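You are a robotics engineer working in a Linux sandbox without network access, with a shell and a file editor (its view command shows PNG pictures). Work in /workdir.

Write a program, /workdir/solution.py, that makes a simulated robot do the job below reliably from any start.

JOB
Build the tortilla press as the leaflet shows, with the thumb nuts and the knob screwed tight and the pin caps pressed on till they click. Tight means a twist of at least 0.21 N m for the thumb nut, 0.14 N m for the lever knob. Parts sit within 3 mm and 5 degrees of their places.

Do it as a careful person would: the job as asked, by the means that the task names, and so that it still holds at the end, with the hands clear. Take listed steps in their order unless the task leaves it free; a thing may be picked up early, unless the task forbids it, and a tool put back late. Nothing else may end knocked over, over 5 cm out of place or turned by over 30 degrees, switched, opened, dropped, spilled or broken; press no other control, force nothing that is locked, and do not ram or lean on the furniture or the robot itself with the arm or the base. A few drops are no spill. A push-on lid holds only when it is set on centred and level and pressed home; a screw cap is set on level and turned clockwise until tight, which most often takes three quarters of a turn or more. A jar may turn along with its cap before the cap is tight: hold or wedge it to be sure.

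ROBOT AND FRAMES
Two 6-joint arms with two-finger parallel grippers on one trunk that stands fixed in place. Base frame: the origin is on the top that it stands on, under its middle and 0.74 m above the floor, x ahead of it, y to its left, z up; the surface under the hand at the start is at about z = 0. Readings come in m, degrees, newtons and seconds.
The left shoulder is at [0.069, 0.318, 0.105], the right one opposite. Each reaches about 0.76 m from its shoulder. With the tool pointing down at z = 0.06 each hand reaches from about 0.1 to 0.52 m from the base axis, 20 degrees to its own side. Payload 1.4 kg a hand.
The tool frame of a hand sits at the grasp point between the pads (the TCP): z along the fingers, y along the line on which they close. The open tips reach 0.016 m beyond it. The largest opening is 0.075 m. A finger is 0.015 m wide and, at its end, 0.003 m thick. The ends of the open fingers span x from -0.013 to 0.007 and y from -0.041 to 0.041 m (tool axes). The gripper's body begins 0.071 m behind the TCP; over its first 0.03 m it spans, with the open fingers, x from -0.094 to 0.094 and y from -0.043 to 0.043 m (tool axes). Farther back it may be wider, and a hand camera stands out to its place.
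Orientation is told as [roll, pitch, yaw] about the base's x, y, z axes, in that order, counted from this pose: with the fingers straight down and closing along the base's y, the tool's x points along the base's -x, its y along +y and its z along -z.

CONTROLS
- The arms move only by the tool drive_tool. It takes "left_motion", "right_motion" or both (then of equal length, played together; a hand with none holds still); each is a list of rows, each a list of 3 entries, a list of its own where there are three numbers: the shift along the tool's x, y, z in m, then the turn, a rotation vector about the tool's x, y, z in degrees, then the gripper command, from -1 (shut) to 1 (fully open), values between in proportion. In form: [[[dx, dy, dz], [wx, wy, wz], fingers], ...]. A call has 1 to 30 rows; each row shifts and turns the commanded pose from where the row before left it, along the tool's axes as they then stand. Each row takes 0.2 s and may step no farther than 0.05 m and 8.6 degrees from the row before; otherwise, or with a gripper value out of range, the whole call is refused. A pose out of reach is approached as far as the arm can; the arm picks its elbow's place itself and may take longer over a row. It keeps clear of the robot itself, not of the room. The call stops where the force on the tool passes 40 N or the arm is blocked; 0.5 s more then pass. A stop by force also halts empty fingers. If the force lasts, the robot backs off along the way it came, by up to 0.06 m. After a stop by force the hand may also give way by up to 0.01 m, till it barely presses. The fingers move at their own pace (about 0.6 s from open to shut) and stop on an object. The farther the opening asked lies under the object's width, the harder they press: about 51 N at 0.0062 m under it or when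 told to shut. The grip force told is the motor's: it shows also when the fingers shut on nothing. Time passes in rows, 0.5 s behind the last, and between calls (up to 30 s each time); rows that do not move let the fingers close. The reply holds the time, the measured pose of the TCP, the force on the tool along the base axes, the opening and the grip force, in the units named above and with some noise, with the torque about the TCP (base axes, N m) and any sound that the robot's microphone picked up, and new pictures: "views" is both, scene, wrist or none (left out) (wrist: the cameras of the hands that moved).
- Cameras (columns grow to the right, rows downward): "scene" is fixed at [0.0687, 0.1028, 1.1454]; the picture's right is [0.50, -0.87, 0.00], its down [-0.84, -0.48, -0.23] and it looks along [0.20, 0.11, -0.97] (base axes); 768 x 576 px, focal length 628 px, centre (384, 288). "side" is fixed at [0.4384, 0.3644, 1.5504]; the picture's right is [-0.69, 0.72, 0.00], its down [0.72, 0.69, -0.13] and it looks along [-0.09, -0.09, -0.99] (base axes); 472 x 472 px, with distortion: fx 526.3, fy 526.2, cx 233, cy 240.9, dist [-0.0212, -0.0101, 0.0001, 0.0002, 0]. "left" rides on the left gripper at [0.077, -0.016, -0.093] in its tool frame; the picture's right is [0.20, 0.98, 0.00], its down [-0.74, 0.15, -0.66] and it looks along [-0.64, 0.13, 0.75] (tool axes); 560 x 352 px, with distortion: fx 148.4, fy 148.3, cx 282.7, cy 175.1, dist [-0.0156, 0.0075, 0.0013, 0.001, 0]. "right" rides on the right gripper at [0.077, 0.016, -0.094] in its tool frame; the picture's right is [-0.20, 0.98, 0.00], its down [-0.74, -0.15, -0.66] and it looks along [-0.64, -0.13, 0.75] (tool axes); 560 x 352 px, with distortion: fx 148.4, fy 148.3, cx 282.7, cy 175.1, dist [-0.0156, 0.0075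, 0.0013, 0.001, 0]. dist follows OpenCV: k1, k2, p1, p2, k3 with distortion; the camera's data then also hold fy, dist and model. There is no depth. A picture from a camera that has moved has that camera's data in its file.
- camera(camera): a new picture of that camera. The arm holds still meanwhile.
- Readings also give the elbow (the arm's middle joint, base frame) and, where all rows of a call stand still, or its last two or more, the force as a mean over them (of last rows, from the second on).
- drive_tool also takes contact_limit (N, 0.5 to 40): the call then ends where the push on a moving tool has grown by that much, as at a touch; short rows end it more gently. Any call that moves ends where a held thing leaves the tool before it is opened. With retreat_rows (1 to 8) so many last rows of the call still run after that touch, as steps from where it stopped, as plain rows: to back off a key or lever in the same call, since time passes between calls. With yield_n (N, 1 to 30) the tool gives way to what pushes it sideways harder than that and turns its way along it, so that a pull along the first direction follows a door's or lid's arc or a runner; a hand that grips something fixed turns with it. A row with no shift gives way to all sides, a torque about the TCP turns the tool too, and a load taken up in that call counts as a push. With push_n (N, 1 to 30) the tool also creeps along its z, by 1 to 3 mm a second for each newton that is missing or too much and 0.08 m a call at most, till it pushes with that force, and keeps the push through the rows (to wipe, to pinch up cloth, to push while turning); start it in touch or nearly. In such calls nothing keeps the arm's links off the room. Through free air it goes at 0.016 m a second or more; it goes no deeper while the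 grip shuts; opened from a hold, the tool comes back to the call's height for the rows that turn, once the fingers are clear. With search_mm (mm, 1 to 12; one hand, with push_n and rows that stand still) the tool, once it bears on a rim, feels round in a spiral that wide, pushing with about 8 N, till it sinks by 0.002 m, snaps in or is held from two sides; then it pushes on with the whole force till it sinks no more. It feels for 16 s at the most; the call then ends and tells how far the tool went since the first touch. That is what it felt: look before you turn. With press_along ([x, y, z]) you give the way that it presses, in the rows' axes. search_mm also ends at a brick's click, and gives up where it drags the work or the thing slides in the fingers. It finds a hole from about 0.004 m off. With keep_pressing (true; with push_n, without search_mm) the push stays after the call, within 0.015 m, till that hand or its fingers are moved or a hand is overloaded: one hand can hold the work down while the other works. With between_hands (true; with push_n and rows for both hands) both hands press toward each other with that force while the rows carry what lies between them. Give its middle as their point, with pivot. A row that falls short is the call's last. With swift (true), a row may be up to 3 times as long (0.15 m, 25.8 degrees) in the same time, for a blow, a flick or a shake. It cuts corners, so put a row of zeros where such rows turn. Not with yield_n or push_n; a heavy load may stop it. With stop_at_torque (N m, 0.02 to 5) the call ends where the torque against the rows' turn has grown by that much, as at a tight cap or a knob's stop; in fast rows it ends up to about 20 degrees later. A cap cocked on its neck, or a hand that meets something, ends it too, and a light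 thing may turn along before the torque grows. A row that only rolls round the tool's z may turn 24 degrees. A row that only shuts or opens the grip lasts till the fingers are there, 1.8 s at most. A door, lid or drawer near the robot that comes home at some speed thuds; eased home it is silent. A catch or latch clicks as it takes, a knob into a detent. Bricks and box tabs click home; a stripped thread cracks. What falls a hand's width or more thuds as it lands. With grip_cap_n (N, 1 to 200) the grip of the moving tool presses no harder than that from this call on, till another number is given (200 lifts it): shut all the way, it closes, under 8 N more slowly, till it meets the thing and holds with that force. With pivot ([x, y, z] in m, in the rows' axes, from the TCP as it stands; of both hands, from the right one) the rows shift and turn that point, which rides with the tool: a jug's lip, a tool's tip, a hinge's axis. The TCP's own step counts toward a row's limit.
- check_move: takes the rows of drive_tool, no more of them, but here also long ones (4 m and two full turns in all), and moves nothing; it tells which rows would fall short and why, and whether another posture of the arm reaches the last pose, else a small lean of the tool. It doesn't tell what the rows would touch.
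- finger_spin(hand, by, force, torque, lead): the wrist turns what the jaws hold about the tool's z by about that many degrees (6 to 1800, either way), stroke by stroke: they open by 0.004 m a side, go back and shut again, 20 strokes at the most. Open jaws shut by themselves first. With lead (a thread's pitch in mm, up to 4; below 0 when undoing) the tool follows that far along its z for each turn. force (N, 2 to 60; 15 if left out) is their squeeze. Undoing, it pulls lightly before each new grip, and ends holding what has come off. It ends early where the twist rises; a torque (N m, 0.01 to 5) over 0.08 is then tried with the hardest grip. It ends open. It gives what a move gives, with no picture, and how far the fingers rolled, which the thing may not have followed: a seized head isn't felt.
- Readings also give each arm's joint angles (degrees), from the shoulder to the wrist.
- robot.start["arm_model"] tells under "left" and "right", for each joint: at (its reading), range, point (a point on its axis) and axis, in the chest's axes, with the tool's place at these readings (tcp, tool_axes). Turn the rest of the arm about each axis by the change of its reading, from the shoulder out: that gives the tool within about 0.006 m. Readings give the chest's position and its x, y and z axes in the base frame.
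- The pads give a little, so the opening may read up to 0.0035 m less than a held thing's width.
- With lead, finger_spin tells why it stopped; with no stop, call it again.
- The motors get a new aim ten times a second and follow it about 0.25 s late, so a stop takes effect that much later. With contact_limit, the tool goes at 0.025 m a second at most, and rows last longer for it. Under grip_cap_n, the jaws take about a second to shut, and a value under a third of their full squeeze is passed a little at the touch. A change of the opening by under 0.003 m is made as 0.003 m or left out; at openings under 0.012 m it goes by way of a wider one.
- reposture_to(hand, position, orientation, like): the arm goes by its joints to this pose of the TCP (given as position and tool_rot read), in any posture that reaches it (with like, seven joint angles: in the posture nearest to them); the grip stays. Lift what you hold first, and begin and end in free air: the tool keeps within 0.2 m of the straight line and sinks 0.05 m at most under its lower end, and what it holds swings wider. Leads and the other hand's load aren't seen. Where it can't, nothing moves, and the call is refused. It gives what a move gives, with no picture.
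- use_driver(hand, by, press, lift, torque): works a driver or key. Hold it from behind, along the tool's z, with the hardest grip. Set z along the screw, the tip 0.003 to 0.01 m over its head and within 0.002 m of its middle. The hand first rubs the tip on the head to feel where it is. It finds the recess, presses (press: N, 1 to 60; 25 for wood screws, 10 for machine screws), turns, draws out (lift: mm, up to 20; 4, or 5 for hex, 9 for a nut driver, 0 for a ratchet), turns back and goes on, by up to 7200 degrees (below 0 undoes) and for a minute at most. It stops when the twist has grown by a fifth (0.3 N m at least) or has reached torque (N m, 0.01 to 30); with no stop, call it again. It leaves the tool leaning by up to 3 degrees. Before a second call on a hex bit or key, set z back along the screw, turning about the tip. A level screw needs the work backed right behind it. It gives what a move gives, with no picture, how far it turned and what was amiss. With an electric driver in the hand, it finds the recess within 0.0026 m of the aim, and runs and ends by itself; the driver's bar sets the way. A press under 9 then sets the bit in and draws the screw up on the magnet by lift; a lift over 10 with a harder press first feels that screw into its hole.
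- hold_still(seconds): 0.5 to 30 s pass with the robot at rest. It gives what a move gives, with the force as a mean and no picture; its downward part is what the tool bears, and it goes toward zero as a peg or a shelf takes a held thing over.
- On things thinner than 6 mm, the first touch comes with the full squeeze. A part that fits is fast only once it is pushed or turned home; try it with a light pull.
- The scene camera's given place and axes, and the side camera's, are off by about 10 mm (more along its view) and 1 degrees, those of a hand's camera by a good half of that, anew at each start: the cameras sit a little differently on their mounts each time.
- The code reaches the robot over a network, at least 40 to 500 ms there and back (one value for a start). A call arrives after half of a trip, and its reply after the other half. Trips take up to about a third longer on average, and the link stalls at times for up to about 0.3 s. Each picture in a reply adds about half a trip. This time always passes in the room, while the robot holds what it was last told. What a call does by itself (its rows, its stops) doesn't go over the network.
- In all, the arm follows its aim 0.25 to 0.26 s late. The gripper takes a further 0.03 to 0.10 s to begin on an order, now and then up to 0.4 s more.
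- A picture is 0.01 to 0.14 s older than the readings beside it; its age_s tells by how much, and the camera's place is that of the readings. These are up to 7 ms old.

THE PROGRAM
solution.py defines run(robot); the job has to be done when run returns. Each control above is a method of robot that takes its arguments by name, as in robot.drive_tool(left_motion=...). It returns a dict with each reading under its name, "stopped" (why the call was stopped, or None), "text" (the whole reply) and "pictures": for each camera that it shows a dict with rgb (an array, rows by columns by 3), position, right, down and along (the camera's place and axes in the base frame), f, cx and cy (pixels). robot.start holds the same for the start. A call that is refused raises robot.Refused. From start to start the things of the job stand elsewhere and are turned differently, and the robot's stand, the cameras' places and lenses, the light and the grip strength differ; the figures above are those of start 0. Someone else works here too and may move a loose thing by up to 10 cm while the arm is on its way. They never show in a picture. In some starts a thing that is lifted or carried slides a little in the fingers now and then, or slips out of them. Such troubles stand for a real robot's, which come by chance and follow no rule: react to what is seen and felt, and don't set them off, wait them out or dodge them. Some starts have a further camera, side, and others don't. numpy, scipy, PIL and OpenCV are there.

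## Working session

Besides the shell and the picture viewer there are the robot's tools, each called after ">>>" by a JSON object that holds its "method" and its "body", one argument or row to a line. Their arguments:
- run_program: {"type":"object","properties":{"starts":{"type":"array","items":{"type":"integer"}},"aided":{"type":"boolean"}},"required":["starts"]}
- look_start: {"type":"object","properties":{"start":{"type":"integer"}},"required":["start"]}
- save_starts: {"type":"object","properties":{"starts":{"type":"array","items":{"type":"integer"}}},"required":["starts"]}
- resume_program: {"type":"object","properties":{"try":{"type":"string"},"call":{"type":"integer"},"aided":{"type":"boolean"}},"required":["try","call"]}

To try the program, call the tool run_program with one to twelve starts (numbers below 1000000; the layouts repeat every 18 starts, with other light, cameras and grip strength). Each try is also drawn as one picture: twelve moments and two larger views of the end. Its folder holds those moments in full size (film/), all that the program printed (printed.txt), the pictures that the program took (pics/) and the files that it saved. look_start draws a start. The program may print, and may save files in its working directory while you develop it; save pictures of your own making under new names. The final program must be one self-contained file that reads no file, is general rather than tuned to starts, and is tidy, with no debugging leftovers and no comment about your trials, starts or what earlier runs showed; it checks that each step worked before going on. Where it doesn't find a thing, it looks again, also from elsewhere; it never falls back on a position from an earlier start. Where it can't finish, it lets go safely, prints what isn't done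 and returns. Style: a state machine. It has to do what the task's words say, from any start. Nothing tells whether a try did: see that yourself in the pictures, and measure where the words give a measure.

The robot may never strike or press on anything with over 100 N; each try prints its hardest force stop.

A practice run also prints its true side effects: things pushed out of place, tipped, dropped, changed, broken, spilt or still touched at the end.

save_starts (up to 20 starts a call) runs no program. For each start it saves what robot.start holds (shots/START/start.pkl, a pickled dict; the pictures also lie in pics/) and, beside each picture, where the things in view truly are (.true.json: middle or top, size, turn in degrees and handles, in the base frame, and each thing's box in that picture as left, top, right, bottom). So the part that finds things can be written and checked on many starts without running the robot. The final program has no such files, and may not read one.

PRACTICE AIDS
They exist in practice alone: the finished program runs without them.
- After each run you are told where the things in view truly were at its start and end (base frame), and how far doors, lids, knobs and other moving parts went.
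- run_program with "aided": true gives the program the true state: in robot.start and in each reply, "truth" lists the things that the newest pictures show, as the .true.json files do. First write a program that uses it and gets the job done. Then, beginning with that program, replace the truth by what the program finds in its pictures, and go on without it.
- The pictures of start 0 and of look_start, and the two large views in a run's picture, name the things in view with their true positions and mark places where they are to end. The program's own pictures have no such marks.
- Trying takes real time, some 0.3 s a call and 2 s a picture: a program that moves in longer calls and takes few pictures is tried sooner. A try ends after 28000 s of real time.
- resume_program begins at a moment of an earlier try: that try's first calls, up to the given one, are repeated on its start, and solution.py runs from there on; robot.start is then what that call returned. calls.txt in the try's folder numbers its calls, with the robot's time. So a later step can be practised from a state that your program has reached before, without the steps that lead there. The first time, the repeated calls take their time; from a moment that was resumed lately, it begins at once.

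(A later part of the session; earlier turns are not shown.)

```bash
cd /workdir; cat src/s4_belief.py src/s5_arm.py src/s6_space.py
```

```text
# ---------------------------------------------------------------------------------------------
# What is believed: a tree of frames under one Kalman filter
# ---------------------------------------------------------------------------------------------

def evidence(fit, prior):
    """The log likelihood of a fit under a prior, up to a constant."""
    offset = np.linalg.solve(np.linalg.inv(prior) + fit.information, fit.pull)
    return (fit.pull @ offset - np.linalg.slogdet(np.eye(6) + fit.information @ prior)[1]) / 2


class Belief:
    def __init__(self):
        self.frames = []
        self.covariance = np.zeros((0, 0))

    def add(self, frame, covariance):
        """Makes room for a frame's errors and tells where they stand in the state."""
        old = len(self.covariance)
        self.covariance = np.pad(self.covariance, (0, len(covariance)))
        self.covariance[old:, old:] = covariance
        self.frames.append(frame)
        return slice(old, old + len(covariance))

    def relation(self, viewer, frame):
        """The pose of frame in viewer, its Jacobian by the state, and its covariance."""
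        T = inv(viewer.pose) @ frame.pose
        A = frame.jacobian() - adjoint(inv(T)) @ viewer.jacobian()
        return T, A, A @ self.covariance @ A.T + spread(0.1, 0.04)

    def absorb(self, viewer, frame, fit):
        """Takes in a fit of frame as seen from viewer."""
        T, A, before = self.relation(viewer, frame)
        gain = np.linalg.solve(before, A @ self.covariance).T
        after = np.linalg.inv(np.linalg.inv(before) + fit.information)
        offset = after @ fit.pull
        goal = T @ twist(A @ gain @ offset)
        for _ in range(2):
            errors = gain @ offset
            for each in self.frames:
                each.correct(errors[each.span])
            offset = untwist(inv(frame.pose) @ viewer.pose @ goal)
        self.covariance -= gain @ (before - after) @ gain.T
        self.covariance = (self.covariance + self.covariance.T) / 2


class Frame:
    """A frame whose pose in its parent, or in the room, is estimated."""

    def __init__(self, belief, parent, local, covariance):
        self.belief, self.parent, self.local = belief, parent, local
        self.span = belief.add(self, covariance)

    @property
    def pose(self):
        return self.local if self.parent is None else self.parent.pose @ self.local

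    def own_jacobian(self):
        return np.eye(6)

    def jacobian(self):
        if self.parent is None:
            J = np.zeros((6, len(self.belief.covariance)))
        else:
            J = adjoint(inv(self.local)) @ self.parent.jacobian()
        J[:, self.span] += self.own_jacobian()
        return J

    def correct(self, error):
        self.local = self.local @ twist(error)

    def blur(self, covariance, keep=1.0):
        """Keeps a share of the frame's present error and adds a fresh one."""
        P = self.belief.covariance
        P[self.span] *= keep
        P[:, self.span] *= keep
        P[self.span, self.span] += covariance

    def put(self, parent, local, covariance):
        """Sets the frame anew, forgetting where it was."""
        self.parent, self.local = parent, local
        self.blur(covariance, keep=0)

    def hand_to(self, parent):
        """Changes the parent and keeps the pose."""
        J, T = self.jacobian(), self.pose
        self.parent, self.local = parent, T if parent is None else inv(parent.pose) @ T
        if parent is not None:
            J -= adjoint(inv(self.local)) @ parent.jacobian()
        P = self.belief.covariance
        P[self.span] = J @ P
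        P[:, self.span] = P @ J.T


class Thing(Frame):
    def __init__(self, belief, kind, local, covariance):
        super().__init__(belief, None, local, covariance)
        self.kind = kind

    @property
    def shape(self):
        return SHAPES[self.kind]

    @property
    def centre(self):
        return apply(self.pose, self.shape.middle)

    def looseness(self, mm, degrees, axes=None):
        """The covariance of shifts and turns along axes (the room's if None) about its middle."""
        axes = pose(None, self.centre) if axes is None else axes
        A = adjoint(inv(self.pose) @ axes)
        covariance = A @ spread(mm, degrees) @ A.T
        if self.kind in ("nut", "knob"):
            covariance[5] = covariance[:, 5] = 0
        return covariance


# ---------------------------------------------------------------------------------------------
# The arms. Joint angles are the six that move, counted alike for both arms.
# ---------------------------------------------------------------------------------------------

SIDES = {"left": 1, "right": -1}
DOWN = np.diag([-1.0, 1.0, -1.0, 1.0])
JOINT_AXES = (2, 1, 1, 1, 2, 0)
LINKS = (shift(), shift(0.02), shift(z=0.264), shift(0.245, 0, 0.06), shift(0.074), shift())
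FLANGE = shift(0.1663, 0, -0.044) @ turn(1, 90)
UPPER_ARM, FOREARM, FOREARM_ANGLE = 0.264, np.hypot(0.245, 0.06), np.arctan2(0.06, 0.245)
GRAVITY = -9.81 * Z
LINK_WEIGHTS = [(1, (0, 0, 0.132), 1.2 * GRAVITY), (2, (0.12, 0, 0.05), 0.9 * GRAVITY),
                (3, (0.06, 0, 0.04), 0.45 * GRAVITY), (4, (0.02, 0, 0), 0.35 * GRAVITY),
                (6, (-0.035, 0, -0.1), 0.7 * GRAVITY)]
NM_PER_DEGREE = np.array([1.4, 1.4, 1.4, 0.175, 0.175, 0.175])
SAG_PER_NM = np.array([0, 0.05, 0.05, 0.45, 0.9, 0.2])
SWIVEL_PLAY = 0.11
CAMERA_AXES = np.array([[0.2024, 0.9793, 0], [-0.7387, 0.1523, -0.6566], [-0.643, 0.1324, 0.7544]])
FULL_OPENING = 0.075
PINCH = np.array([0, 0, 0.01])

# Balls that cover the arm, as (x, y, z, radius) in a link's frame, and those of one finger (mm).
LINK_BALLS = {
    1: [(0, 0, z, 0.05) for z in (0.06, 0.12, 0.18, 0.23)],
    2: [(0, 0, 0, 0.06), (0, 0, 0.055, 0.055)] + [(x, 0, 0.06, 0.045) for x in (0.06, 0.11, 0.16, 0.21)],
    3: [(0, 0, 0, 0.048), (0.03, 0, 0.06, 0.038), (0.074, 0, 0.04, 0.04), (0.074, 0, 0.075, 0.043)],
}
FINGER_BALLS = np.array([
    (x, r, z, r) for z, r, back, count in ((14.4, 1.5, -6.5, 3), (8, 2.1, -11.5, 4), (2, 2.6, -17, 4),
                                           (-5, 3.2, -23.5, 4), (-13, 4, -31, 4), (-23, 6, -41, 4),
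                                           (-34, 8.5, -52, 3), (-47, 12, -66, 3), (-62, 12.7, -80, 3))
    for x in np.linspace(back + r, 6.2 - r, count)]) * MM
PALM_BALLS = np.array(
    [(x, y, -86, 16) for x in (-72, -51, -30, -9) for y in (-31, -10, 10, 31)]
    + [(x, y, z, 4) for x in (-85, 4) for y in (-44, 44) for z in (-75, -97)]
    + [(-44, 0, z, 34) for z in (-110, -135, -160, -185)]) * MM


def chain(q):
    """The frames of the six links and of the tool in the arm's foot; q may be a stack."""
    q = np.asarray(q, float)
    frames, T = [], np.eye(4)
    for i, (link, axis) in enumerate(zip(LINKS, JOINT_AXES)):
        T = T @ link @ turn(axis, q[..., i])
        frames.append(T)
    return frames + [T @ FLANGE]


def shoulder_and_elbow(out, up):
    """The two angles (radians) that bring the forearm's end there; NaN where it is too far."""
    far = np.hypot(out, up)
    with np.errstate(invalid="ignore"):
        shoulder = np.arccos((UPPER_ARM ** 2 + far ** 2 - FOREARM ** 2) / (2 * UPPER_ARM * far))
        elbow = np.arccos((UPPER_ARM ** 2 + FOREARM ** 2 - far ** 2) / (2 * UPPER_ARM * FOREARM))
    return np.arctan2(out, up) - shoulder, np.pi / 2 - elbow + FOREARM_ANGLE


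def unchain(T):
    """The joint angles for tool poses given in the arm's foot."""
    wrist = T @ inv(FLANGE)
    x, y, z = np.moveaxis(wrist[..., :3, 3], -1, 0)
    swivel = np.arctan2(y, x)
    M = turn(2, -swivel / DEG) @ wrist
    pitch = np.arctan2(-M[..., 2, 0], M[..., 0, 0])
    pitch = np.where(pitch < -np.pi / 2, pitch + 2 * np.pi, pitch)
    shoulder, elbow = shoulder_and_elbow(np.hypot(x, y) - 0.02 - 0.074 * np.cos(pitch),
                                         z + 0.074 * np.sin(pitch))
    return np.stack([swivel, shoulder, elbow, pitch - shoulder - elbow,
                     np.arcsin(np.clip(M[..., 1, 0], -1, 1)),
                     np.arctan2(-M[..., 1, 2], M[..., 1, 1])], -1) / DEG


def body_jacobian(q):
    """The tool's twist, in its own axes, for a degree of each joint."""
    *links, tool = chain(q)
    columns = [adjoint(inv(tool) @ link)[:, 3 + axis] for link, axis in zip(links, JOINT_AXES)]
    return np.array(columns).T * DEG


def joint_torques(q, forces):
    """The joints' torques under forces, each a link's number, a point in it and a vector."""
    frames = chain(q)
    torques = np.zeros(np.shape(q))
    for link, centre, force in forces:
        point = apply(frames[link], centre)
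        for joint in range(min(link + 1, 6)):
            (x, y, z), axis = (point - frames[joint][..., :3, 3]).T, frames[joint][..., :3, JOINT_AXES[joint]].T
            torques[..., joint] += (axis[0] * (y * force[2] - z * force[1]) + axis[1] * (z * force[0] - x * force[2])
                                    + axis[2] * (x * force[1] - y * force[0])).T
    return torques


class Joints(Frame):
    """The tool in the arm's foot: the read angles plus their offsets, sag and gear play."""

    def __init__(self, belief, foot, q):
        self.offsets, self.sag = np.zeros(6), SAG_PER_NM.copy()
        self.q, self.play, self.load = q, 0.0, []
        deviations = np.r_[0.5, 1, 1.5, 2.5, 2, 3.5, SAG_PER_NM * 0.3 + 0.005]
        super().__init__(belief, foot, None, np.diag(deviations ** 2))
        self.move_to(q)

    def bend(self, q):
        return self.offsets + self.sag * joint_torques(q, LINK_WEIGHTS + self.load) + np.eye(6)[0] * self.play

    def own_jacobian(self):
        J = body_jacobian(self.q + self.bend(self.q))
        return np.c_[J, J * joint_torques(self.q, LINK_WEIGHTS + self.load)]

    def correct(self, error):
        self.offsets, self.sag = self.offsets + error[:6], self.sag + error[6:]
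        self.move_to(self.q)

    def move_to(self, q):
        self.play = np.clip(self.play - (q[0] - self.q[0]), -SWIVEL_PLAY, SWIVEL_PLAY)
        self.q = q
        self.local = chain(q + self.bend(q))[-1]


class Arm:
    def __init__(self, belief, name, reply):
        self.name, self.side = name, SIDES[name]
        self.mount = shift(0.06, 0.3 * self.side, 0.105)
        self.low = np.array([-160.5 - 12.5 * self.side, -88, -68, -88, -88, -118])
        self.high = np.array([160.5 - 12.5 * self.side, 118, 85, 88, 88, 118])
        self.aim = self.read_angles(reply)
        self.foot = Frame(belief, None, self.mount, spread((7, 7, 3), (0.7, 0.7, 0.5)))
        self.joints = Joints(belief, self.foot, self.aim)
        self.tool = Frame(belief, self.joints, shift(), spread((0.2, 0.2, 0.4), 0.08))
        self.hand = Frame(belief, self.tool, shift(), spread(0.4, 0.12))
        axes = CAMERA_AXES * np.array([[self.side, 1, 1], [1, self.side, 1], [1, self.side, 1]])
        seat = pose(Rotation.from_matrix(axes.T).as_matrix(), (0.0777, -0.016 * self.side, -0.0943))
        self.camera = Frame(belief, self.hand, seat, spread((3.5, 4.5, 9), 0.4))
        self.opening = self.width = reply[name + "_width"]
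        self.held = None
        self.aim_known = False
        self.bias = np.zeros(6)
        self.finger_fits = 0

    @property
    def q(self):
        return self.joints.q

    def read_angles(self, reply):
        roll, pitch, yaw = reply[self.name + "_tool_rot"]
        T = shift(*reply[self.name + "_position"]) @ turn(2, yaw) @ turn(1, pitch) @ turn(0, roll) @ DOWN
        q = unchain(inv(self.mount) @ T)
        if not np.isfinite(q).all():
            a, s = reply[self.name + "_joint angles"], -self.side
            q = np.array([s * a[0], a[1], a[3] - 90, a[4], -s * (a[5] - 90), s * a[6]])
        return q

    def take_reading(self, reply):
        q = self.read_angles(reply)
        moved = np.abs(q - self.q)
        self.width = reply[self.name + "_width"]
        self.joints.move_to(q)
        if moved.max() > 0.12:
            keep = np.exp(-moved.max() / 15 - 0.03)
            swivel = body_jacobian(q)[:, 0] * min(moved[0], 0.06)
            self.hand.local = twist(untwist(self.hand.local) * keep)
            self.hand.blur(spread(0.4, 0.12) * (1 - keep ** 2) + np.outer(swivel, swivel) * keep, keep)

    def as_read(self, q):
        """The tool pose that the robot reads, and is told, for joint angles."""
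        return self.mount @ chain(q)[-1]

    def command(self, q, push=None):
        """The aim that brings the soft joints to q under their load, pushing with a force if told."""
        aim = q + self.bias - joint_torques(q, self.joints.load) / NM_PER_DEGREE
        if push is not None:
            aim += joint_torques(q, [(6, PINCH, push)]) * (1 / NM_PER_DEGREE + self.joints.sag)
        return aim

    def frames(self, q):
        """Where the links and the hand truly are at read joint angles."""
        frames = [self.foot.pose @ T for T in chain(q + self.joints.bend(q))]
        return frames[:-1] + [frames[-1] @ self.tool.local @ self.hand.local]

    def solve(self, T):
        """The read joint angles that put the hand truly at T; NaN where it is out of reach."""
        true = unchain(inv(self.foot.pose) @ T @ inv(self.tool.local @ self.hand.local))
        return true - self.joints.bend(true - self.joints.offsets)

    def slack(self, q):
        """How many degrees the joints stay inside their limits."""
        return np.nan_to_num(np.minimum(q - self.low, self.high - q).min(-1), nan=-99)

    def hand_balls(self, opening):
        lens = self.camera.local[:3, 3] - self.camera.local[:3, 2] * 0.011
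        stalk = [np.r_[lens + share * ((-0.044, 0, -0.12) - lens), 0.009] for share in (0.22, 0.4, 0.58)]
        finger = FINGER_BALLS + (0, opening / 2, 0, 0)
        return np.vstack([finger, finger * (1, -1, 1, 1), PALM_BALLS, np.r_[lens, 0.024], stalk])

    def balls(self, q, opening):
        """Centres and radii of the balls that cover the arm; the links' come first."""
        frames = self.frames(q)
        groups = [(frames[i], np.array(balls)) for i, balls in LINK_BALLS.items()]
        groups.append((frames[-1], self.hand_balls(opening)))
        return (np.concatenate([apply(T, balls[:, :3]) for T, balls in groups], -2),
                np.concatenate([balls[:, 3] for _, balls in groups]))


# ---------------------------------------------------------------------------------------------
# Keeping clear of things
# ---------------------------------------------------------------------------------------------

SIGHT = 0.04
ROOMY = 0.015
JOINT_PACE = np.array([1.6, 1.6, 1.3, 1, 1, 1])
LINK_BALL_COUNT = sum(map(len, LINK_BALLS.values()))


def shape_distance(shape, points):
    """How far points, given in a shape's frame, lie outside its boxes."""
    nearest = np.full(len(points), np.inf)
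    for middle, half, rounding in shape.boxes:
        x, y, z = (np.abs(points - middle) - half + (rounding, rounding, 0)).T
        flat = np.hypot(np.maximum(x, 0), np.maximum(y, 0)) + np.minimum(np.maximum(x, y), 0) - rounding
        outside = np.hypot(np.maximum(flat, 0), np.maximum(z, 0))
        nearest = np.minimum(nearest, outside + np.minimum(np.maximum(flat, z), 0))
    return nearest


def shape_clearance(shape, T, centres, radii):
    """The gap between a shape at T and each of a stack of ball sets, up to SIGHT."""
    gaps = np.full(len(centres), SIGHT)
    local = apply(inv(T), centres)
    beyond = np.abs(local - shape.middle) - (shape.high - shape.low) / 2
    sets, balls = np.nonzero(np.maximum(np.maximum(beyond[..., 0], beyond[..., 1]), beyond[..., 2])
                             < radii + SIGHT)
    np.minimum.at(gaps, sets, shape_distance(shape, local[sets, balls]) - radii[balls])
    return gaps


class Space:
    """What one arm has to keep clear of.

    solids: (shape, pose) pairs. load: the (shape, pose in the hand) of what is carried.
    other: the other arm's balls.
    """

    def __init__(self, arm, opening, solids, other=None, load=None):
        self.arm, self.opening, self.other, self.load = arm, opening, other, load
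        self.solids = solids + [(STAND, np.eye(4))]
        self.skeleton = np.vstack([apply(T, shape.skeleton) for shape, T in self.solids])

    def clearance(self, qs):
        parts = np.array_split(qs, 1 + len(qs) // 250)
        return np.concatenate([self.some_clearance(part) for part in parts if len(part)] + [[]])

    def some_clearance(self, qs):
        centres, radii = self.arm.balls(qs, self.opening)
        gaps = np.full(len(qs), SIGHT)
        if self.load:
            shape, seat = self.load
            held = self.arm.frames(qs)[-1] @ seat
            centres = np.concatenate([centres, apply(held, shape.skeleton)], 1)
            radii = np.r_[radii, np.zeros(len(shape.skeleton))]
            offsets = self.skeleton - apply(held, shape.middle)[:, None]
            sets, points = np.nonzero((offsets ** 2).sum(-1) < (shape.radius + SIGHT) ** 2)
            local = np.einsum("ni,nij->nj", offsets[sets, points], held[sets, :3, :3]) + shape.middle
            np.minimum.at(gaps, sets, shape_distance(shape, local))
        gaps = np.minimum(gaps, (centres[..., 2] - radii).min(1))
        low, high = centres.min((0, 1)) - 0.1, centres.max((0, 1)) + 0.1
        for shape, T in self.solids:
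            middle = apply(T, shape.middle)
            if norm(middle - np.clip(middle, low, high)) < shape.radius:
                first = 2 if shape is STAND else 0
                gaps = np.minimum(gaps, shape_clearance(shape, T, centres[:, first:], radii[first:]))
        far_balls = slice(LINK_BALL_COUNT, None)
        for i in range(4):
            own = norm(centres[:, far_balls] - centres[:, i:i + 1]) - radii[far_balls] - radii[i]
            gaps = np.minimum(gaps, own.min(1))
        if self.other:
            gaps = np.minimum(gaps, ball_clearance(centres, radii, *self.other))
        return gaps

    def rate(self, poses, ways, distances):
        """A cost for standing at each of poses and leaving it along its way; inf if impossible."""
        stops = np.repeat(poses[:, None], len(distances), 1)
        stops[..., :3, 3] += np.asarray(ways).reshape(-1, 1, 3) * np.array(distances)[:, None]
        qs = self.arm.solve(stops)
        slack = self.arm.slack(qs).min(1)
        slack[np.nan_to_num(np.abs(np.diff(qs, axis=1)).max((1, 2))) > 30] = -99
        costs = np.full(len(poses), np.inf)
        good = np.flatnonzero(slack > 1.5)
        gaps = self.clearance(qs[good].reshape(-1, 6)).reshape(len(good), len(distances))
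        cramped = 3 * (1 - np.minimum(gaps[:, 1:].min(1) / 0.008, 1)) ** 2
        strained = 2 * (1 - np.minimum(slack[good] / 10, 1)) ** 2
        costs[good] = np.where(gaps.min(1) > 0.3 * MM, cramped + strained, np.inf)
        return costs

    def raised(self, q, height):
        """Joint angles near q with the hand about that much higher."""
        for _ in range(3):
            tool = chain(q)[-1]
            J = body_jacobian(q) * np.r_[1, 1, 1, 0.05, 0.05, 0.05][:, None]
            J[:, (q > self.arm.high - 3) | (q < self.arm.low + 3)] = 0
            step = np.linalg.solve(J.T @ J + 2e-7 * np.eye(6), J.T @ np.r_[tool[2, :3] * height / 3, 0, 0, 0])
            q = np.clip(q + step, self.arm.low + 2, self.arm.high - 2)
        return q

    def route(self, start, goal):
        """A list of joint angles from start to goal through free air, or None."""
        ends = np.array([start, goal])
        end_gaps = self.clearance(ends) - 0.5 * MM
        end_points = self.arm.frames(ends)[-1][:, :3, 3]

        def passable(qs, margin):
            points = self.arm.frames(qs)[-1][:, :3, 3]
            needed = (end_gaps + 0.12 * norm(points[:, None] - end_points)).min(1)
            return self.clearance(qs) >= np.minimum(needed, margin)

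        line = start + np.outer((0, 0.15, 0.35, 0.5, 0.65, 0.85, 1), goal - start)
        nodes = [self.raised(q, height) for q in line for height in (0.025, 0.055, 0.09, 0.14, 0.2)]
        random = np.random.default_rng(0)
        for margin, extra in ((ROOMY, 0), (ROOMY / 2, 60), (ROOMY / 3, 200)):
            scattered = np.array(nodes)[random.integers(len(nodes), size=extra)]
            scattered = scattered + random.normal(0, 1, (extra, 6)) * (12, 12, 12, 18, 18, 25)
            vias = np.vstack([nodes, scattered[self.arm.slack(scattered) > 2]])
            path = self.search(np.vstack([ends, vias[passable(vias, margin)]]),
                               lambda qs: passable(qs, margin).all())
            if path is not None:
                return path
        return None

    def search(self, nodes, passable):
        """The shortest passable way from the first node to the second; edges are tried lazily."""
        heights = self.arm.frames(nodes)[-1][:, 2, 3]
        lengths = norm((nodes[:, None] - nodes) * JOINT_PACE)
        costs = lengths ** 1.1 * (1 + (8 if self.load else 1) * np.maximum.outer(heights, heights)) + 15
        tried = np.zeros(costs.shape, bool)
        for _ in range(150):
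            before = dijkstra(costs, indices=0, return_predecessors=True)[1]
            if before[1] < 0:
                return None
            order = [1]
            while order[0] != 0:
                order.insert(0, before[order[0]])
            for a, b in zip(order, order[1:]):
                if not tried[a, b]:
                    tried[a, b] = tried[b, a] = True
                    if not passable(np.linspace(nodes[a], nodes[b], int(lengths[a, b] / 2) + 3)):
                        costs[a, b] = costs[b, a] = 0
                        break
            else:
                return nodes[order]
        return None


def ball_clearance(centres, radii, others, other_radii):
    """The gap between each of a stack of ball sets and one further set, up to SIGHT."""
    gaps = np.full(len(centres), SIGHT)
    low = (others - other_radii[:, None]).min(0) - SIGHT
    high = (others + other_radii[:, None]).max(0) + SIGHT
    sets, balls = np.nonzero(norm(centres - np.clip(centres, low, high)) < radii)
    if len(sets):
        between_balls = cdist(centres[sets, balls], others) - other_radii
        np.minimum.at(gaps, sets, between_balls.min(1) - radii[balls])
    return gaps
```

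```bash
cd /workdir; cat src/s7_grips.py src/s8_rig.py src/s9_skills.py
```

```text
# ---------------------------------------------------------------------------------------------
# How each kind of part is gripped, lies and goes into its place
# ---------------------------------------------------------------------------------------------

Grip = namedtuple("Grip", "pose cost")
Handling = namedtuple("Handling", "width grips turns seat_turns way travel keys")


def pinch(point, leans, depth, yaw=0, cost=0.0, best_lean=0):
    """Grips that close along y turned by yaw, with point (mm) that far beyond the TCP."""
    return [Grip(shift(*np.array(point) * MM) @ turn(2, yaw) @ turn(1, lean) @ DOWN @ shift(z=-depth * MM),
                 cost + ((lean - best_lean) / 45) ** 2) for lean in leans]


def both_ways(point, leans, depth, yaw=0, **options):
    return pinch(point, leans, depth, yaw, **options) + pinch(point, leans, depth, yaw + 180, **options)


STROKE_STEP = 12
LEANS = range(-60, 46, 15)
FINE_LEANS = range(-36, 37, 9)
ONCE, TWICE, ALL_ROUND = turn(2, [0]), turn(2, [0, 180]), turn(2, np.arange(0, 360, 15))
EIGHT_FLATS, ANY_ROLL = turn(1, np.arange(0, 360, 45)), turn(1, np.arange(0, 360, 15))
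HANDLING = {
    "fork": Handling(0.0374, pinch((0, 0, 75), LEANS, 2) + pinch((0, 0, 56), (-90, -75, -60), 2),
                     TWICE, TWICE, Z, 0.022, [(0, FORK_STUD_Y, 0), (0, -FORK_STUD_Y, 0)]),
    "hinge": Handling(0.0374, pinch((0, 0, 33), LEANS, 2),
                      TWICE, TWICE, Z, 0.022, [(0, HINGE_STUD_Y, 0), (0, -HINGE_STUD_Y, 0)]),
    "plate": Handling(0.028, both_ways((7.5, 0, 34), LEANS, 3),
                      ONCE, ONCE, Z, 0.038, [(PLATE_HOLE_X, 0, 20), (0, 0, 0)]),
    "lever": Handling(0.028, [grip for x in (0, -30, 30, -60, 60, -85)
                              for grip in both_ways((x, 0, 12), LEANS, 8, cost=(x / 50) ** 2)],
                      ONCE, ONCE, Z, 0.03, [(LEVER_HOLE_X, 0, 0), (0, 0, 0)]),
    "pad": Handling(0.028, pinch((0, 0, 11), FINE_LEANS, 10),
                    TWICE, TWICE, Z, 0.018, [(25, 0, 0), (-25, 0, 0)]),
    "nut": Handling(0.027, pinch((0, 0, 11), FINE_LEANS, 10.5), ALL_ROUND, ALL_ROUND, Z, 0.018, [(0, 0, 0)]),
    "knob": Handling(0.035, pinch((0, 0, 23), LEANS, 6), ALL_ROUND, ALL_ROUND, Z, 0.016, [(0, 0, 0)]),
    "pin": Handling(0.0214, both_ways((0, 10.5, 0), FINE_LEANS, 10.5, yaw=90),
                    EIGHT_FLATS, ANY_ROLL, Y, 0.058, [(0, -SHANK, 0)]),
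    "cap": Handling(0.0219, both_ways((0, -11, 0), FINE_LEANS, 10.5, yaw=90),
                    EIGHT_FLATS, ANY_ROLL, -Y, 0.02, [(0, 0, 0)]),
}

MASSES = {"plate": 0.53, "fork": 0.32, "hinge": 0.27, "lever": 0.12, "nut": 0.055, "pin": 0.05,
          "pad": 0.04, "knob": 0.03, "cap": 0.01}
CENTRES_OF_MASS = {"plate": (0.0075, 0, 0.015), "fork": (0, 0, 0.026), "hinge": (0, 0, 0.01)}


def at(x=0, y=0, z=0):
    return shift(x * MM, y * MM, z * MM)


# The leaflet's steps: each part with its place on a part that is already there.
Step = namedtuple("Step", "name kind anchor seat")
LEAFLET = [
    Step("lever bracket", "fork", "base", at(FORK_X, 0, BOARD_TOP)),
    Step("hinge bracket", "hinge", "base", at(HINGE_X, 0, BOARD_TOP)),
    *(Step(f"thumb nut {n}", "nut", "base", at(x, y, BOARD_TOP + FOOT)) for n, (x, y) in enumerate(STUDS, 1)),
    Step("plate", "plate", "base", at(0, 0, BOARD_TOP)),
    Step("hinge pin", "pin", "hinge bracket", at(0, EAR_OUTSIDE, HINGE_HOLE_Z)),
    Step("hinge cap", "cap", "hinge bracket", at(0, -EAR_OUTSIDE, HINGE_HOLE_Z)),
    Step("wear pad", "pad", "plate", at(PEGS_X, 0, RIB_TOP)),
    Step("lever", "lever", "base", at(FORK_X - LEVER_HOLE_X, 0, BOARD_TOP + RIB_TOP + PAD_TOP)),
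    Step("lever pin", "pin", "lever bracket", at(0, EAR_OUTSIDE, FORK_HOLE_Z)),
    Step("lever cap", "cap", "lever bracket", at(0, -EAR_OUTSIDE, FORK_HOLE_Z)),
    Step("knob", "knob", "lever", at(LEVER_STUD_X, 0, LEVER_TOP)),
]


def rate_grips(space, kind, T, turns, way, travel):
    """For each grip on a part at T, the cheapest hand pose and its cost."""
    grips = np.array([grip.pose for grip in HANDLING[kind].grips])
    poses = (T @ turns)[None] @ grips[:, None]
    costs = space.rate(poses.reshape(-1, 4, 4), way, (0, 0.004, travel / 2, travel)).reshape(poses.shape[:2])
    costs += 0.3 * (np.nan_to_num(space.arm.solve(poses)[..., 5]) / 90) ** 2
    rows = np.arange(len(grips))
    return poses[rows, costs.argmin(1)], costs.min(1)


def rate_strokes(space, kind, T, travel):
    """For each grip on a screwed part, the pose from which the hand can turn it farthest."""
    grips = np.array([grip.pose for grip in HANDLING[kind].grips])
    poses = (T @ turn(2, -np.arange(0, 360, STROKE_STEP)))[None] @ grips[:, None]
    costs = space.rate(poses.reshape(-1, 4, 4), Z, (0, 0.004, travel)).reshape(poses.shape[:2])
    runs = np.stack([np.roll(costs < 2.2, -k, 1) for k in range(costs.shape[1])], -1).cumprod(-1).sum(-1)
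    rows, best = np.arange(len(grips)), runs.argmax(1)
    sweeps = (runs.max(1) - 1) * STROKE_STEP
    return poses[rows, best], np.where(sweeps > 0, 200 / np.maximum(sweeps, 1), np.inf), sweeps


# ---------------------------------------------------------------------------------------------
# Moving and looking
# ---------------------------------------------------------------------------------------------

SHUT = 0.0
STICTION = np.array([0.7, 1.3, 0.9, 1.5, 1.5, 1.5])
FADING = np.linspace(1, 0, 14) * np.resize((1, -1), 14)
GOOD_FIT = 0.2


def raised(T, height, way=Z):
    return pose(None, way * height) @ T


def quiet_dither(q):
    """A joint wiggle that frees every joint from its friction and moves the TCP least."""
    wiggles = grid(*[(1, -1)] * 6) * STICTION
    motion = wiggles @ body_jacobian(q).T * (1, 1, 1, 0.03, 0.03, 0.03)
    return wiggles[norm(motion).argmin()]


class Rig:
    """The robot and what it believes about the room."""

    def __init__(self, robot):
        self.robot, self.reply = robot, robot.start
        self.belief = Belief()
        self.arms = [Arm(self.belief, name, robot.start) for name in SIDES]
        self.things = []

    def other(self, arm):
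        return self.arms[arm is self.arms[0]]

    def space(self, arm, opening=None, without=(), carrying=True):
        other = self.other(arm)
        solids = [(t.shape, t.pose) for t in self.things if t is not arm.held and t not in without]
        load = (arm.held.shape, arm.held.local) if arm.held and carrying else None
        opening = arm.width if opening is None else opening
        return Space(arm, opening, solids, other.balls(other.q, other.width), load)

    def call(self, control, **arguments):
        try:
            self.reply = getattr(self.robot, control)(**arguments)
        except self.robot.Refused as refusal:
            raise Trouble(f"{control} was refused: {refusal}")
        for arm in self.arms:
            arm.take_reading(self.reply)
        return self.reply

    def drive(self, plans, **options):
        """Plays (aim, opening) lists, one for each arm given. Tells why it stopped, if it did."""
        count = max(map(len, plans.values()))
        for first in range(0, count, 30):
            motions = {}
            for arm, plan in plans.items():
                rows = motions[arm.name + "_motion"] = []
                for i in range(first, min(first + 30, count)):
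                    aim, arm.opening = plan[min(i, len(plan) - 1)]
                    step = untwist(inv(arm.as_read(arm.aim)) @ arm.as_read(aim))
                    rows.append([step[:3].tolist(), (step[3:] / DEG).tolist(),
                                 float(np.clip(2 * arm.opening / FULL_OPENING - 1, -1, 1))])
                    arm.aim = aim
            stopped = self.call("drive_tool", **motions, **options)["stopped"]
            if stopped:
                for arm in plans:
                    arm.aim, arm.aim_known = arm.q, False
                return stopped
        return None

    def rows_through(self, arm, qs, stride, opening=None, start=None):
        """A plan through joint angles in steps of at most stride (m), from the present aim."""
        plan, last = [], arm.aim if start is None else start
        for q in qs:
            fine = np.linspace(last, arm.command(q), 9)
            tools = chain(fine)[-1]
            steps = np.array([apart(a, b) for a, b in zip(tools, tools[1:])]).max(0) * 8
            count = int(np.ceil(max(steps[0] / stride, steps[1] / min(8.2, stride * 400), 1e-6)))
            plan += [(aim, arm.opening if opening is None else opening)
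                     for aim in np.linspace(last, fine[-1], count + 1)[1:]]
            last = fine[-1]
        return plan

    def reach(self, arm, T):
        q = arm.solve(T)
        if not np.all(arm.slack(q) > -1):
            raise Trouble(f"the {arm.name} hand cannot reach there")
        return q

    def line(self, arm, T):
        """Joint angles along the straight way from where the hand is to T."""
        count = 1 + int(apart(arm.hand.pose, T)[0] / 0.015)
        return self.reach(arm, between(arm.hand.pose, T, np.arange(1, count + 1) / count))

    def slide(self, arm, T, stride=0.01, **options):
        return self.drive({arm: self.rows_through(arm, self.line(arm, T), stride)}, **options)

    def set_fingers(self, arm, opening):
        if self.drive({arm: [(arm.aim, opening)] * 2}):
            raise Trouble("the fingers were stopped")

    def resume_aim(self, arm):
        """Tells the arm a pose outright, so that the relative rows start from a known one."""
        q = arm.command(arm.q)
        T = arm.as_read(q)
        angles = Rotation.from_matrix((T @ DOWN)[:3, :3]).as_euler("xyz", degrees=True)
        self.call("reposture_to", hand=arm.name, position=T[:3, 3].tolist(), orientation=angles.tolist(),
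                  like=list(self.reply[arm.name + "_joint angles"]))
        arm.aim, arm.aim_known = q, True

    def travel(self, arm, q, opening=None):
        """Goes to joint angles through free air; the fingers change on the way."""
        if not arm.aim_known:
            self.resume_aim(arm)
        space = self.space(arm, None if opening is None else max(opening, arm.width))
        path = space.route(arm.q, q)
        if path is None:
            raise Trouble(f"no free way for the {arm.name} arm")
        plan, last = [], arm.aim
        for a, b in zip(path, path[1:]):
            pieces = np.linspace(a, b, 2 + int(norm((b - a) * JOINT_PACE) / 22))
            gaps = space.clearance(np.linspace(a, b, 3 * len(pieces) - 2))
            for i, piece in enumerate(pieces[1:]):
                stride = np.clip(0.012 + gaps[3 * i:3 * i + 4].min(), 0.015, 0.035 if arm.held else 0.048)
                plan += self.rows_through(arm, [piece], stride, opening, last)
                last = plan[-1][0]
        stopped = self.drive({arm: plan})
        if stopped:
            raise Trouble(f"the {arm.name} arm was stopped: {stopped}")

    def miss(self, arm, T):
        """How far the hand is from T; with a part in it, how far across its way that part's keys are."""
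        if arm.held is None:
            return max(apart(arm.hand.pose, T)[0], apart(arm.hand.pose, T)[1] * 0.5 * MM)
        how, error = HANDLING[arm.held.kind], inv(T @ arm.held.local) @ arm.held.pose
        keys = np.array(how.keys) * MM
        misses = (apply(error, keys) - keys) * (1 - 0.7 * np.abs(how.way))
        return max(norm(misses).max(), apart(arm.hand.pose, T)[1] * 0.5 * MM)

    def settle(self, arm, T, tolerance, tries=5):
        """Brings the hand to rest at T nearby, wiggling the joints out of their friction."""
        q = self.reach(arm, T)
        for _ in range(tries):
            if self.miss(arm, T) < tolerance:
                return True
            wiggle = quiet_dither(q)
            plan = self.rows_through(arm, self.line(arm, T), 0.01)[:-1]
            if self.drive({arm: plan + [(arm.command(q) + wiggle * share, arm.opening) for share in FADING]}):
                raise Trouble(f"the {arm.name} hand met something")
            arm.bias = np.clip(arm.bias + 0.8 * (q - arm.q), -4, 4)
        return self.miss(arm, T) < tolerance

    def screen(self, viewer, but=()):
        """A test for which points, given in a camera's frame, are hidden from it or nearly so."""
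        into = inv(viewer.pose)
        solids = [(t.shape, into @ t.pose) for t in self.things if t not in but] + [(STAND, into)]
        centres, radii = [], []
        for arm in self.arms:
            own = arm.camera is viewer
            balls = arm.balls(arm.q, arm.width)
            centres.append(apply(into, balls[0][:LINK_BALL_COUNT if own else None]))
            radii.append(balls[1][:LINK_BALL_COUNT if own else None])
            if own and arm.hand not in but:
                hand = into @ arm.hand.pose
                solids += [(FINGERS[s], hand @ shift(y=s * arm.width / 2)) for s in (-1, 1)] + [(PALM, hand)]
        centres, radii = np.vstack(centres), np.concatenate(radii)
        solids = [(shape, inv(T), apply(T, shape.middle), shape.radius + 0.002) for shape, T in solids]

        def hidden(points):
            far = norm(points)
            along = np.clip(points @ centres.T / far[:, None], 0, far[:, None])
            mask = ((centres ** 2).sum(1) - 2 * along * (points @ centres.T) / far[:, None] + along ** 2
                    < radii ** 2).any(1)
            for shape, U, middle, radius in solids:
                ahead = points @ middle / far
                near = ~mask & (middle @ middle - ahead ** 2 < radius ** 2) & (ahead - radius < far)
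                if near.any():
                    mask[near] = shape.hides(U[:3, 3], apply(U, points[near]), 1 * MM)
            return mask
        return hidden

    def leeway(self, thing):
        """How a thing may have moved unnoticed: in the fingers, or where it stands loose."""
        for arm in self.arms:
            if arm.held is thing:
                swing = 4 if thing.shape.radius > 0.03 else 0.3
                return thing.looseness((2.5, 0.2, 2.5), (0.4, swing, 0.4), arm.hand.pose @ shift(z=0.008))
        return thing.looseness((2, 2, 0.1), (0.05, 0.05, 1.5)) if thing.parent is None else None

    def observe(self, picture, viewer, thing, leeway=None):
        """Fits a thing, with all that is fitted to it, where it is expected; believes a good fit."""
        members = [thing] + [t for t in self.things if t.parent is thing]
        shape = thing.shape
        if len(members) > 1:
            shape = Shape()
            for member in members:
                shape.join(member.shape, inv(thing.pose) @ member.pose)
            shape.done()
        T, _, prior = self.belief.relation(viewer, thing)
        hidden = self.screen(viewer, members)
        fit = fit_shape(picture, shape, T, prior, hidden)
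        moved = None if leeway is None else fit_shape(picture, shape, T, prior + leeway, hidden)
        if moved and moved.score > GOOD_FIT and moved.size > 25:
            gain = (moved.score - (fit.score if fit else 0) - 0.01) * moved.size
            if gain > 3 and evidence(moved, prior + leeway) > evidence(moved, prior) + 2:
                thing.blur(leeway)
                fit = moved
        if fit is None or fit.score < GOOD_FIT or fit.size < 15:
            return None
        self.belief.absorb(viewer, thing, fit)
        return fit

    def picture(self, camera):
        return Picture(self.robot.camera(camera=camera)["pictures"][camera])

    def wrist_picture(self, arm):
        """A picture from a hand's camera; the first ones also tell how the camera sits."""
        picture = self.picture(arm.name)
        if arm.finger_fits < 5 and arm.held is None:
            T, _, prior = self.belief.relation(arm.camera, arm.hand)
            fit = fit_shape(picture, draw_finger_lines(arm.side, arm.width), T, prior,
                            self.screen(arm.camera, [arm.hand]))
            if fit and fit.score > 0.35:
                self.belief.absorb(arm.camera, arm.hand, fit)
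                arm.finger_fits += 1
        return picture

    def look(self, arm, *wanted, others=0):
        """Measures the wanted things, and some others in view; tells those of the wanted it saw."""
        picture = self.wrist_picture(arm)
        into = inv(arm.camera.pose)
        points = {t: apply(into, t.centre) for t in self.things if t not in wanted and t.parent is None}
        shown = [t for t, point in points.items() if picture.shows(point, picture.project(point))]
        shown.sort(key=lambda t: norm(points[t]) - 1.5 * t.shape.radius)
        seen = []
        for thing in sorted([*wanted, *shown[:others]], key=lambda t: (t.kind == "leaflet", -t.shape.radius)):
            if self.observe(picture, arm.camera, thing, self.leeway(thing) if thing in wanted else None):
                seen.append(thing)
        return [thing for thing in wanted if thing in seen]


# ---------------------------------------------------------------------------------------------
# Picking and placing
# ---------------------------------------------------------------------------------------------

HOVER = 0.035
WIDE, NARROW = 0.014, 0.007
PARKED = np.array([50, -10, -10, 70, 0, 0])
Choice = namedtuple("Choice", "cost arm thing grip goal")


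class Hands(Rig):
    def park(self, arm):
        q = PARKED * (arm.side, 1, 1, 1, 1, 1)
        if np.abs(arm.q - q).max() > 8:
            self.travel(arm, q)

    def view(self, arm, point, height, heading_wanted=0):
        """Brings a hand's camera over a point, well clear of everything."""
        space = self.space(arm)
        options = grid(np.arange(0, 360, 20), (0, -15, -30, -45), (0, 0.04, 0.08))
        poses = (shift(*point[:2], height) @ turn(2, options[:, 0]) @ twist(np.outer(options[:, 2], (-1, 0, 0, 0, 0, 0)))
                 @ turn(1, options[:, 1]) @ DOWN)
        qs = arm.solve(poses)
        good = np.flatnonzero(arm.slack(qs) > 4)
        good = good[space.clearance(qs[good]) > 0.03]
        if not len(good):
            return False
        costs = np.abs(qs[good, 5] - heading_wanted) / 60 + np.abs(options[good, 1]) / 30 + options[good, 2] / 0.08
        self.travel(arm, qs[good[costs.argmin()]])
        return True

    def choose(self, things, goal, arms):
        """The cheapest arm, thing and grip that take one of things straight to goal."""
        choices = []
        for thing, arm in itertools.product(things, arms):
            how = HANDLING[thing.kind]
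            space = self.space(arm, how.width + WIDE, without=[thing])
            space.other = None
            picks, pick_costs = rate_grips(space, thing.kind, thing.pose, how.turns, Z, HOVER)
            space.opening = how.width + NARROW
            if thing.kind in ("nut", "knob"):
                puts, put_costs, _ = rate_strokes(space, thing.kind, goal, how.travel)
            else:
                way = goal[:3, :3] @ how.way
                puts, put_costs = rate_grips(space, thing.kind, goal, how.seat_turns, way, how.travel)
            costs = pick_costs + put_costs + [grip.cost for grip in how.grips]
            best = costs.argmin()
            if np.isfinite(costs[best]):
                grip = inv(thing.pose) @ picks[best]
                choices.append(Choice(costs[best], arm, thing, grip, inv(goal) @ puts[best] @ inv(grip)))
        return min(choices, default=None, key=lambda choice: choice.cost)

    def pick(self, arm, thing, grip):
        width = HANDLING[thing.kind].width
        self.travel(arm, self.reach(arm, raised(thing.pose @ grip, HOVER)), width + WIDE)
        if not self.look(arm, thing, others=3):
            raise Trouble(f"the {thing.kind} is not where it was")
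        self.settle(arm, raised(thing.pose @ grip, HOVER * 0.8), 2 * MM, tries=2)
        self.look(arm, thing)
        self.slide(arm, raised(thing.pose @ grip, 0.003))
        self.settle(arm, thing.pose @ grip, 1 * MM, tries=3)
        self.set_fingers(arm, SHUT)
        if not -0.005 < arm.width - width < 0.003:
            raise Trouble(f"the fingers closed to {arm.width:.4f} on the {thing.kind}")
        slip = untwist(inv(arm.hand.pose) @ thing.pose @ grip) * (1, 0, 1, 0, 1, 0)
        thing.put(arm.hand, twist(slip) @ inv(grip), spread(0.01, 0.01))
        thing.blur(thing.looseness((0.8, 0.3, 0.6), (0.7, 1.5, 0.7), arm.hand.pose @ shift(z=0.008)))
        centre = apply(thing.local, CENTRES_OF_MASS.get(thing.kind, thing.shape.middle))
        arm.held, arm.joints.load = thing, [(6, centre, MASSES[thing.kind] * GRAVITY)]
        self.slide(arm, raised(arm.hand.pose, HOVER))
        self.look(arm, thing)

    def holding_at(self, arm, T):
        return T @ inv(arm.held.local)

    def align(self, arm, anchor, seat, tolerance, *guides):
        """Looks and corrects until the held part stands at seat in anchor's frame."""
        for _ in range(3):
            self.look(arm, arm.held, anchor, *guides)
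            T = self.holding_at(arm, anchor.pose @ seat)
            if self.miss(arm, T) < tolerance:
                return
            self.settle(arm, T, tolerance, tries=3)

    def ease(self, arm, T, rows=14):
        """Moves straight to T under a fading wiggle; tells how far short the hand stays."""
        start = arm.hand.pose
        qs = self.reach(arm, between(start, T, np.minimum(np.arange(1, rows + 5) / rows, 1)))
        shares = np.r_[np.resize((0.45, -0.45), rows), 0.35, -0.25, 0.12, 0]
        wiggle = quiet_dither(qs[0])
        self.drive({arm: [(arm.command(q) + wiggle * share, arm.opening) for q, share in zip(qs, shares)]})
        return (T - arm.hand.pose)[:3, 3] @ unit((T - start)[:3, 3])

    def shove(self, arm, T, way, most, enough=1 * MM):
        """Works the hand along way to T, pushing up to most (N) where it sticks; tells what is left."""
        force, left = 0.0, (T - arm.hand.pose)[:3, 3] @ way
        while left > enough and force <= most:
            q = self.reach(arm, raised(T, min(0.012 - left, 0.002), way))
            wiggle, aims = quiet_dither(q), np.linspace(arm.aim, arm.command(q, force * way), 6)[1:]
            aims = np.vstack([aims, aims[-1:], aims[-1:], aims[-1:]])
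            shares = (0.4, -0.4, 0.4, -0.4, 0.4, -0.3, 0.15, 0)
            if self.drive({arm: [(aim + wiggle * share, arm.opening) for aim, share in zip(aims, shares)]}):
                break
            before, left = left, (T - arm.hand.pose)[:3, 3] @ way
            force = force + 1.5 if before - left < 0.003 else max(force - 1, 0) if before - left > 0.008 else force
        return left

    def let_go(self, arm, parent, gap=NARROW):
        thing = arm.held
        thing.hand_to(parent)
        arm.held, arm.joints.load = None, []
        aim = arm.command(arm.q)
        self.drive({arm: self.rows_through(arm, [arm.q], 0.01) + [(aim, SHUT)]
                    + [(aim, HANDLING[thing.kind].width + gap)] * 2})
```

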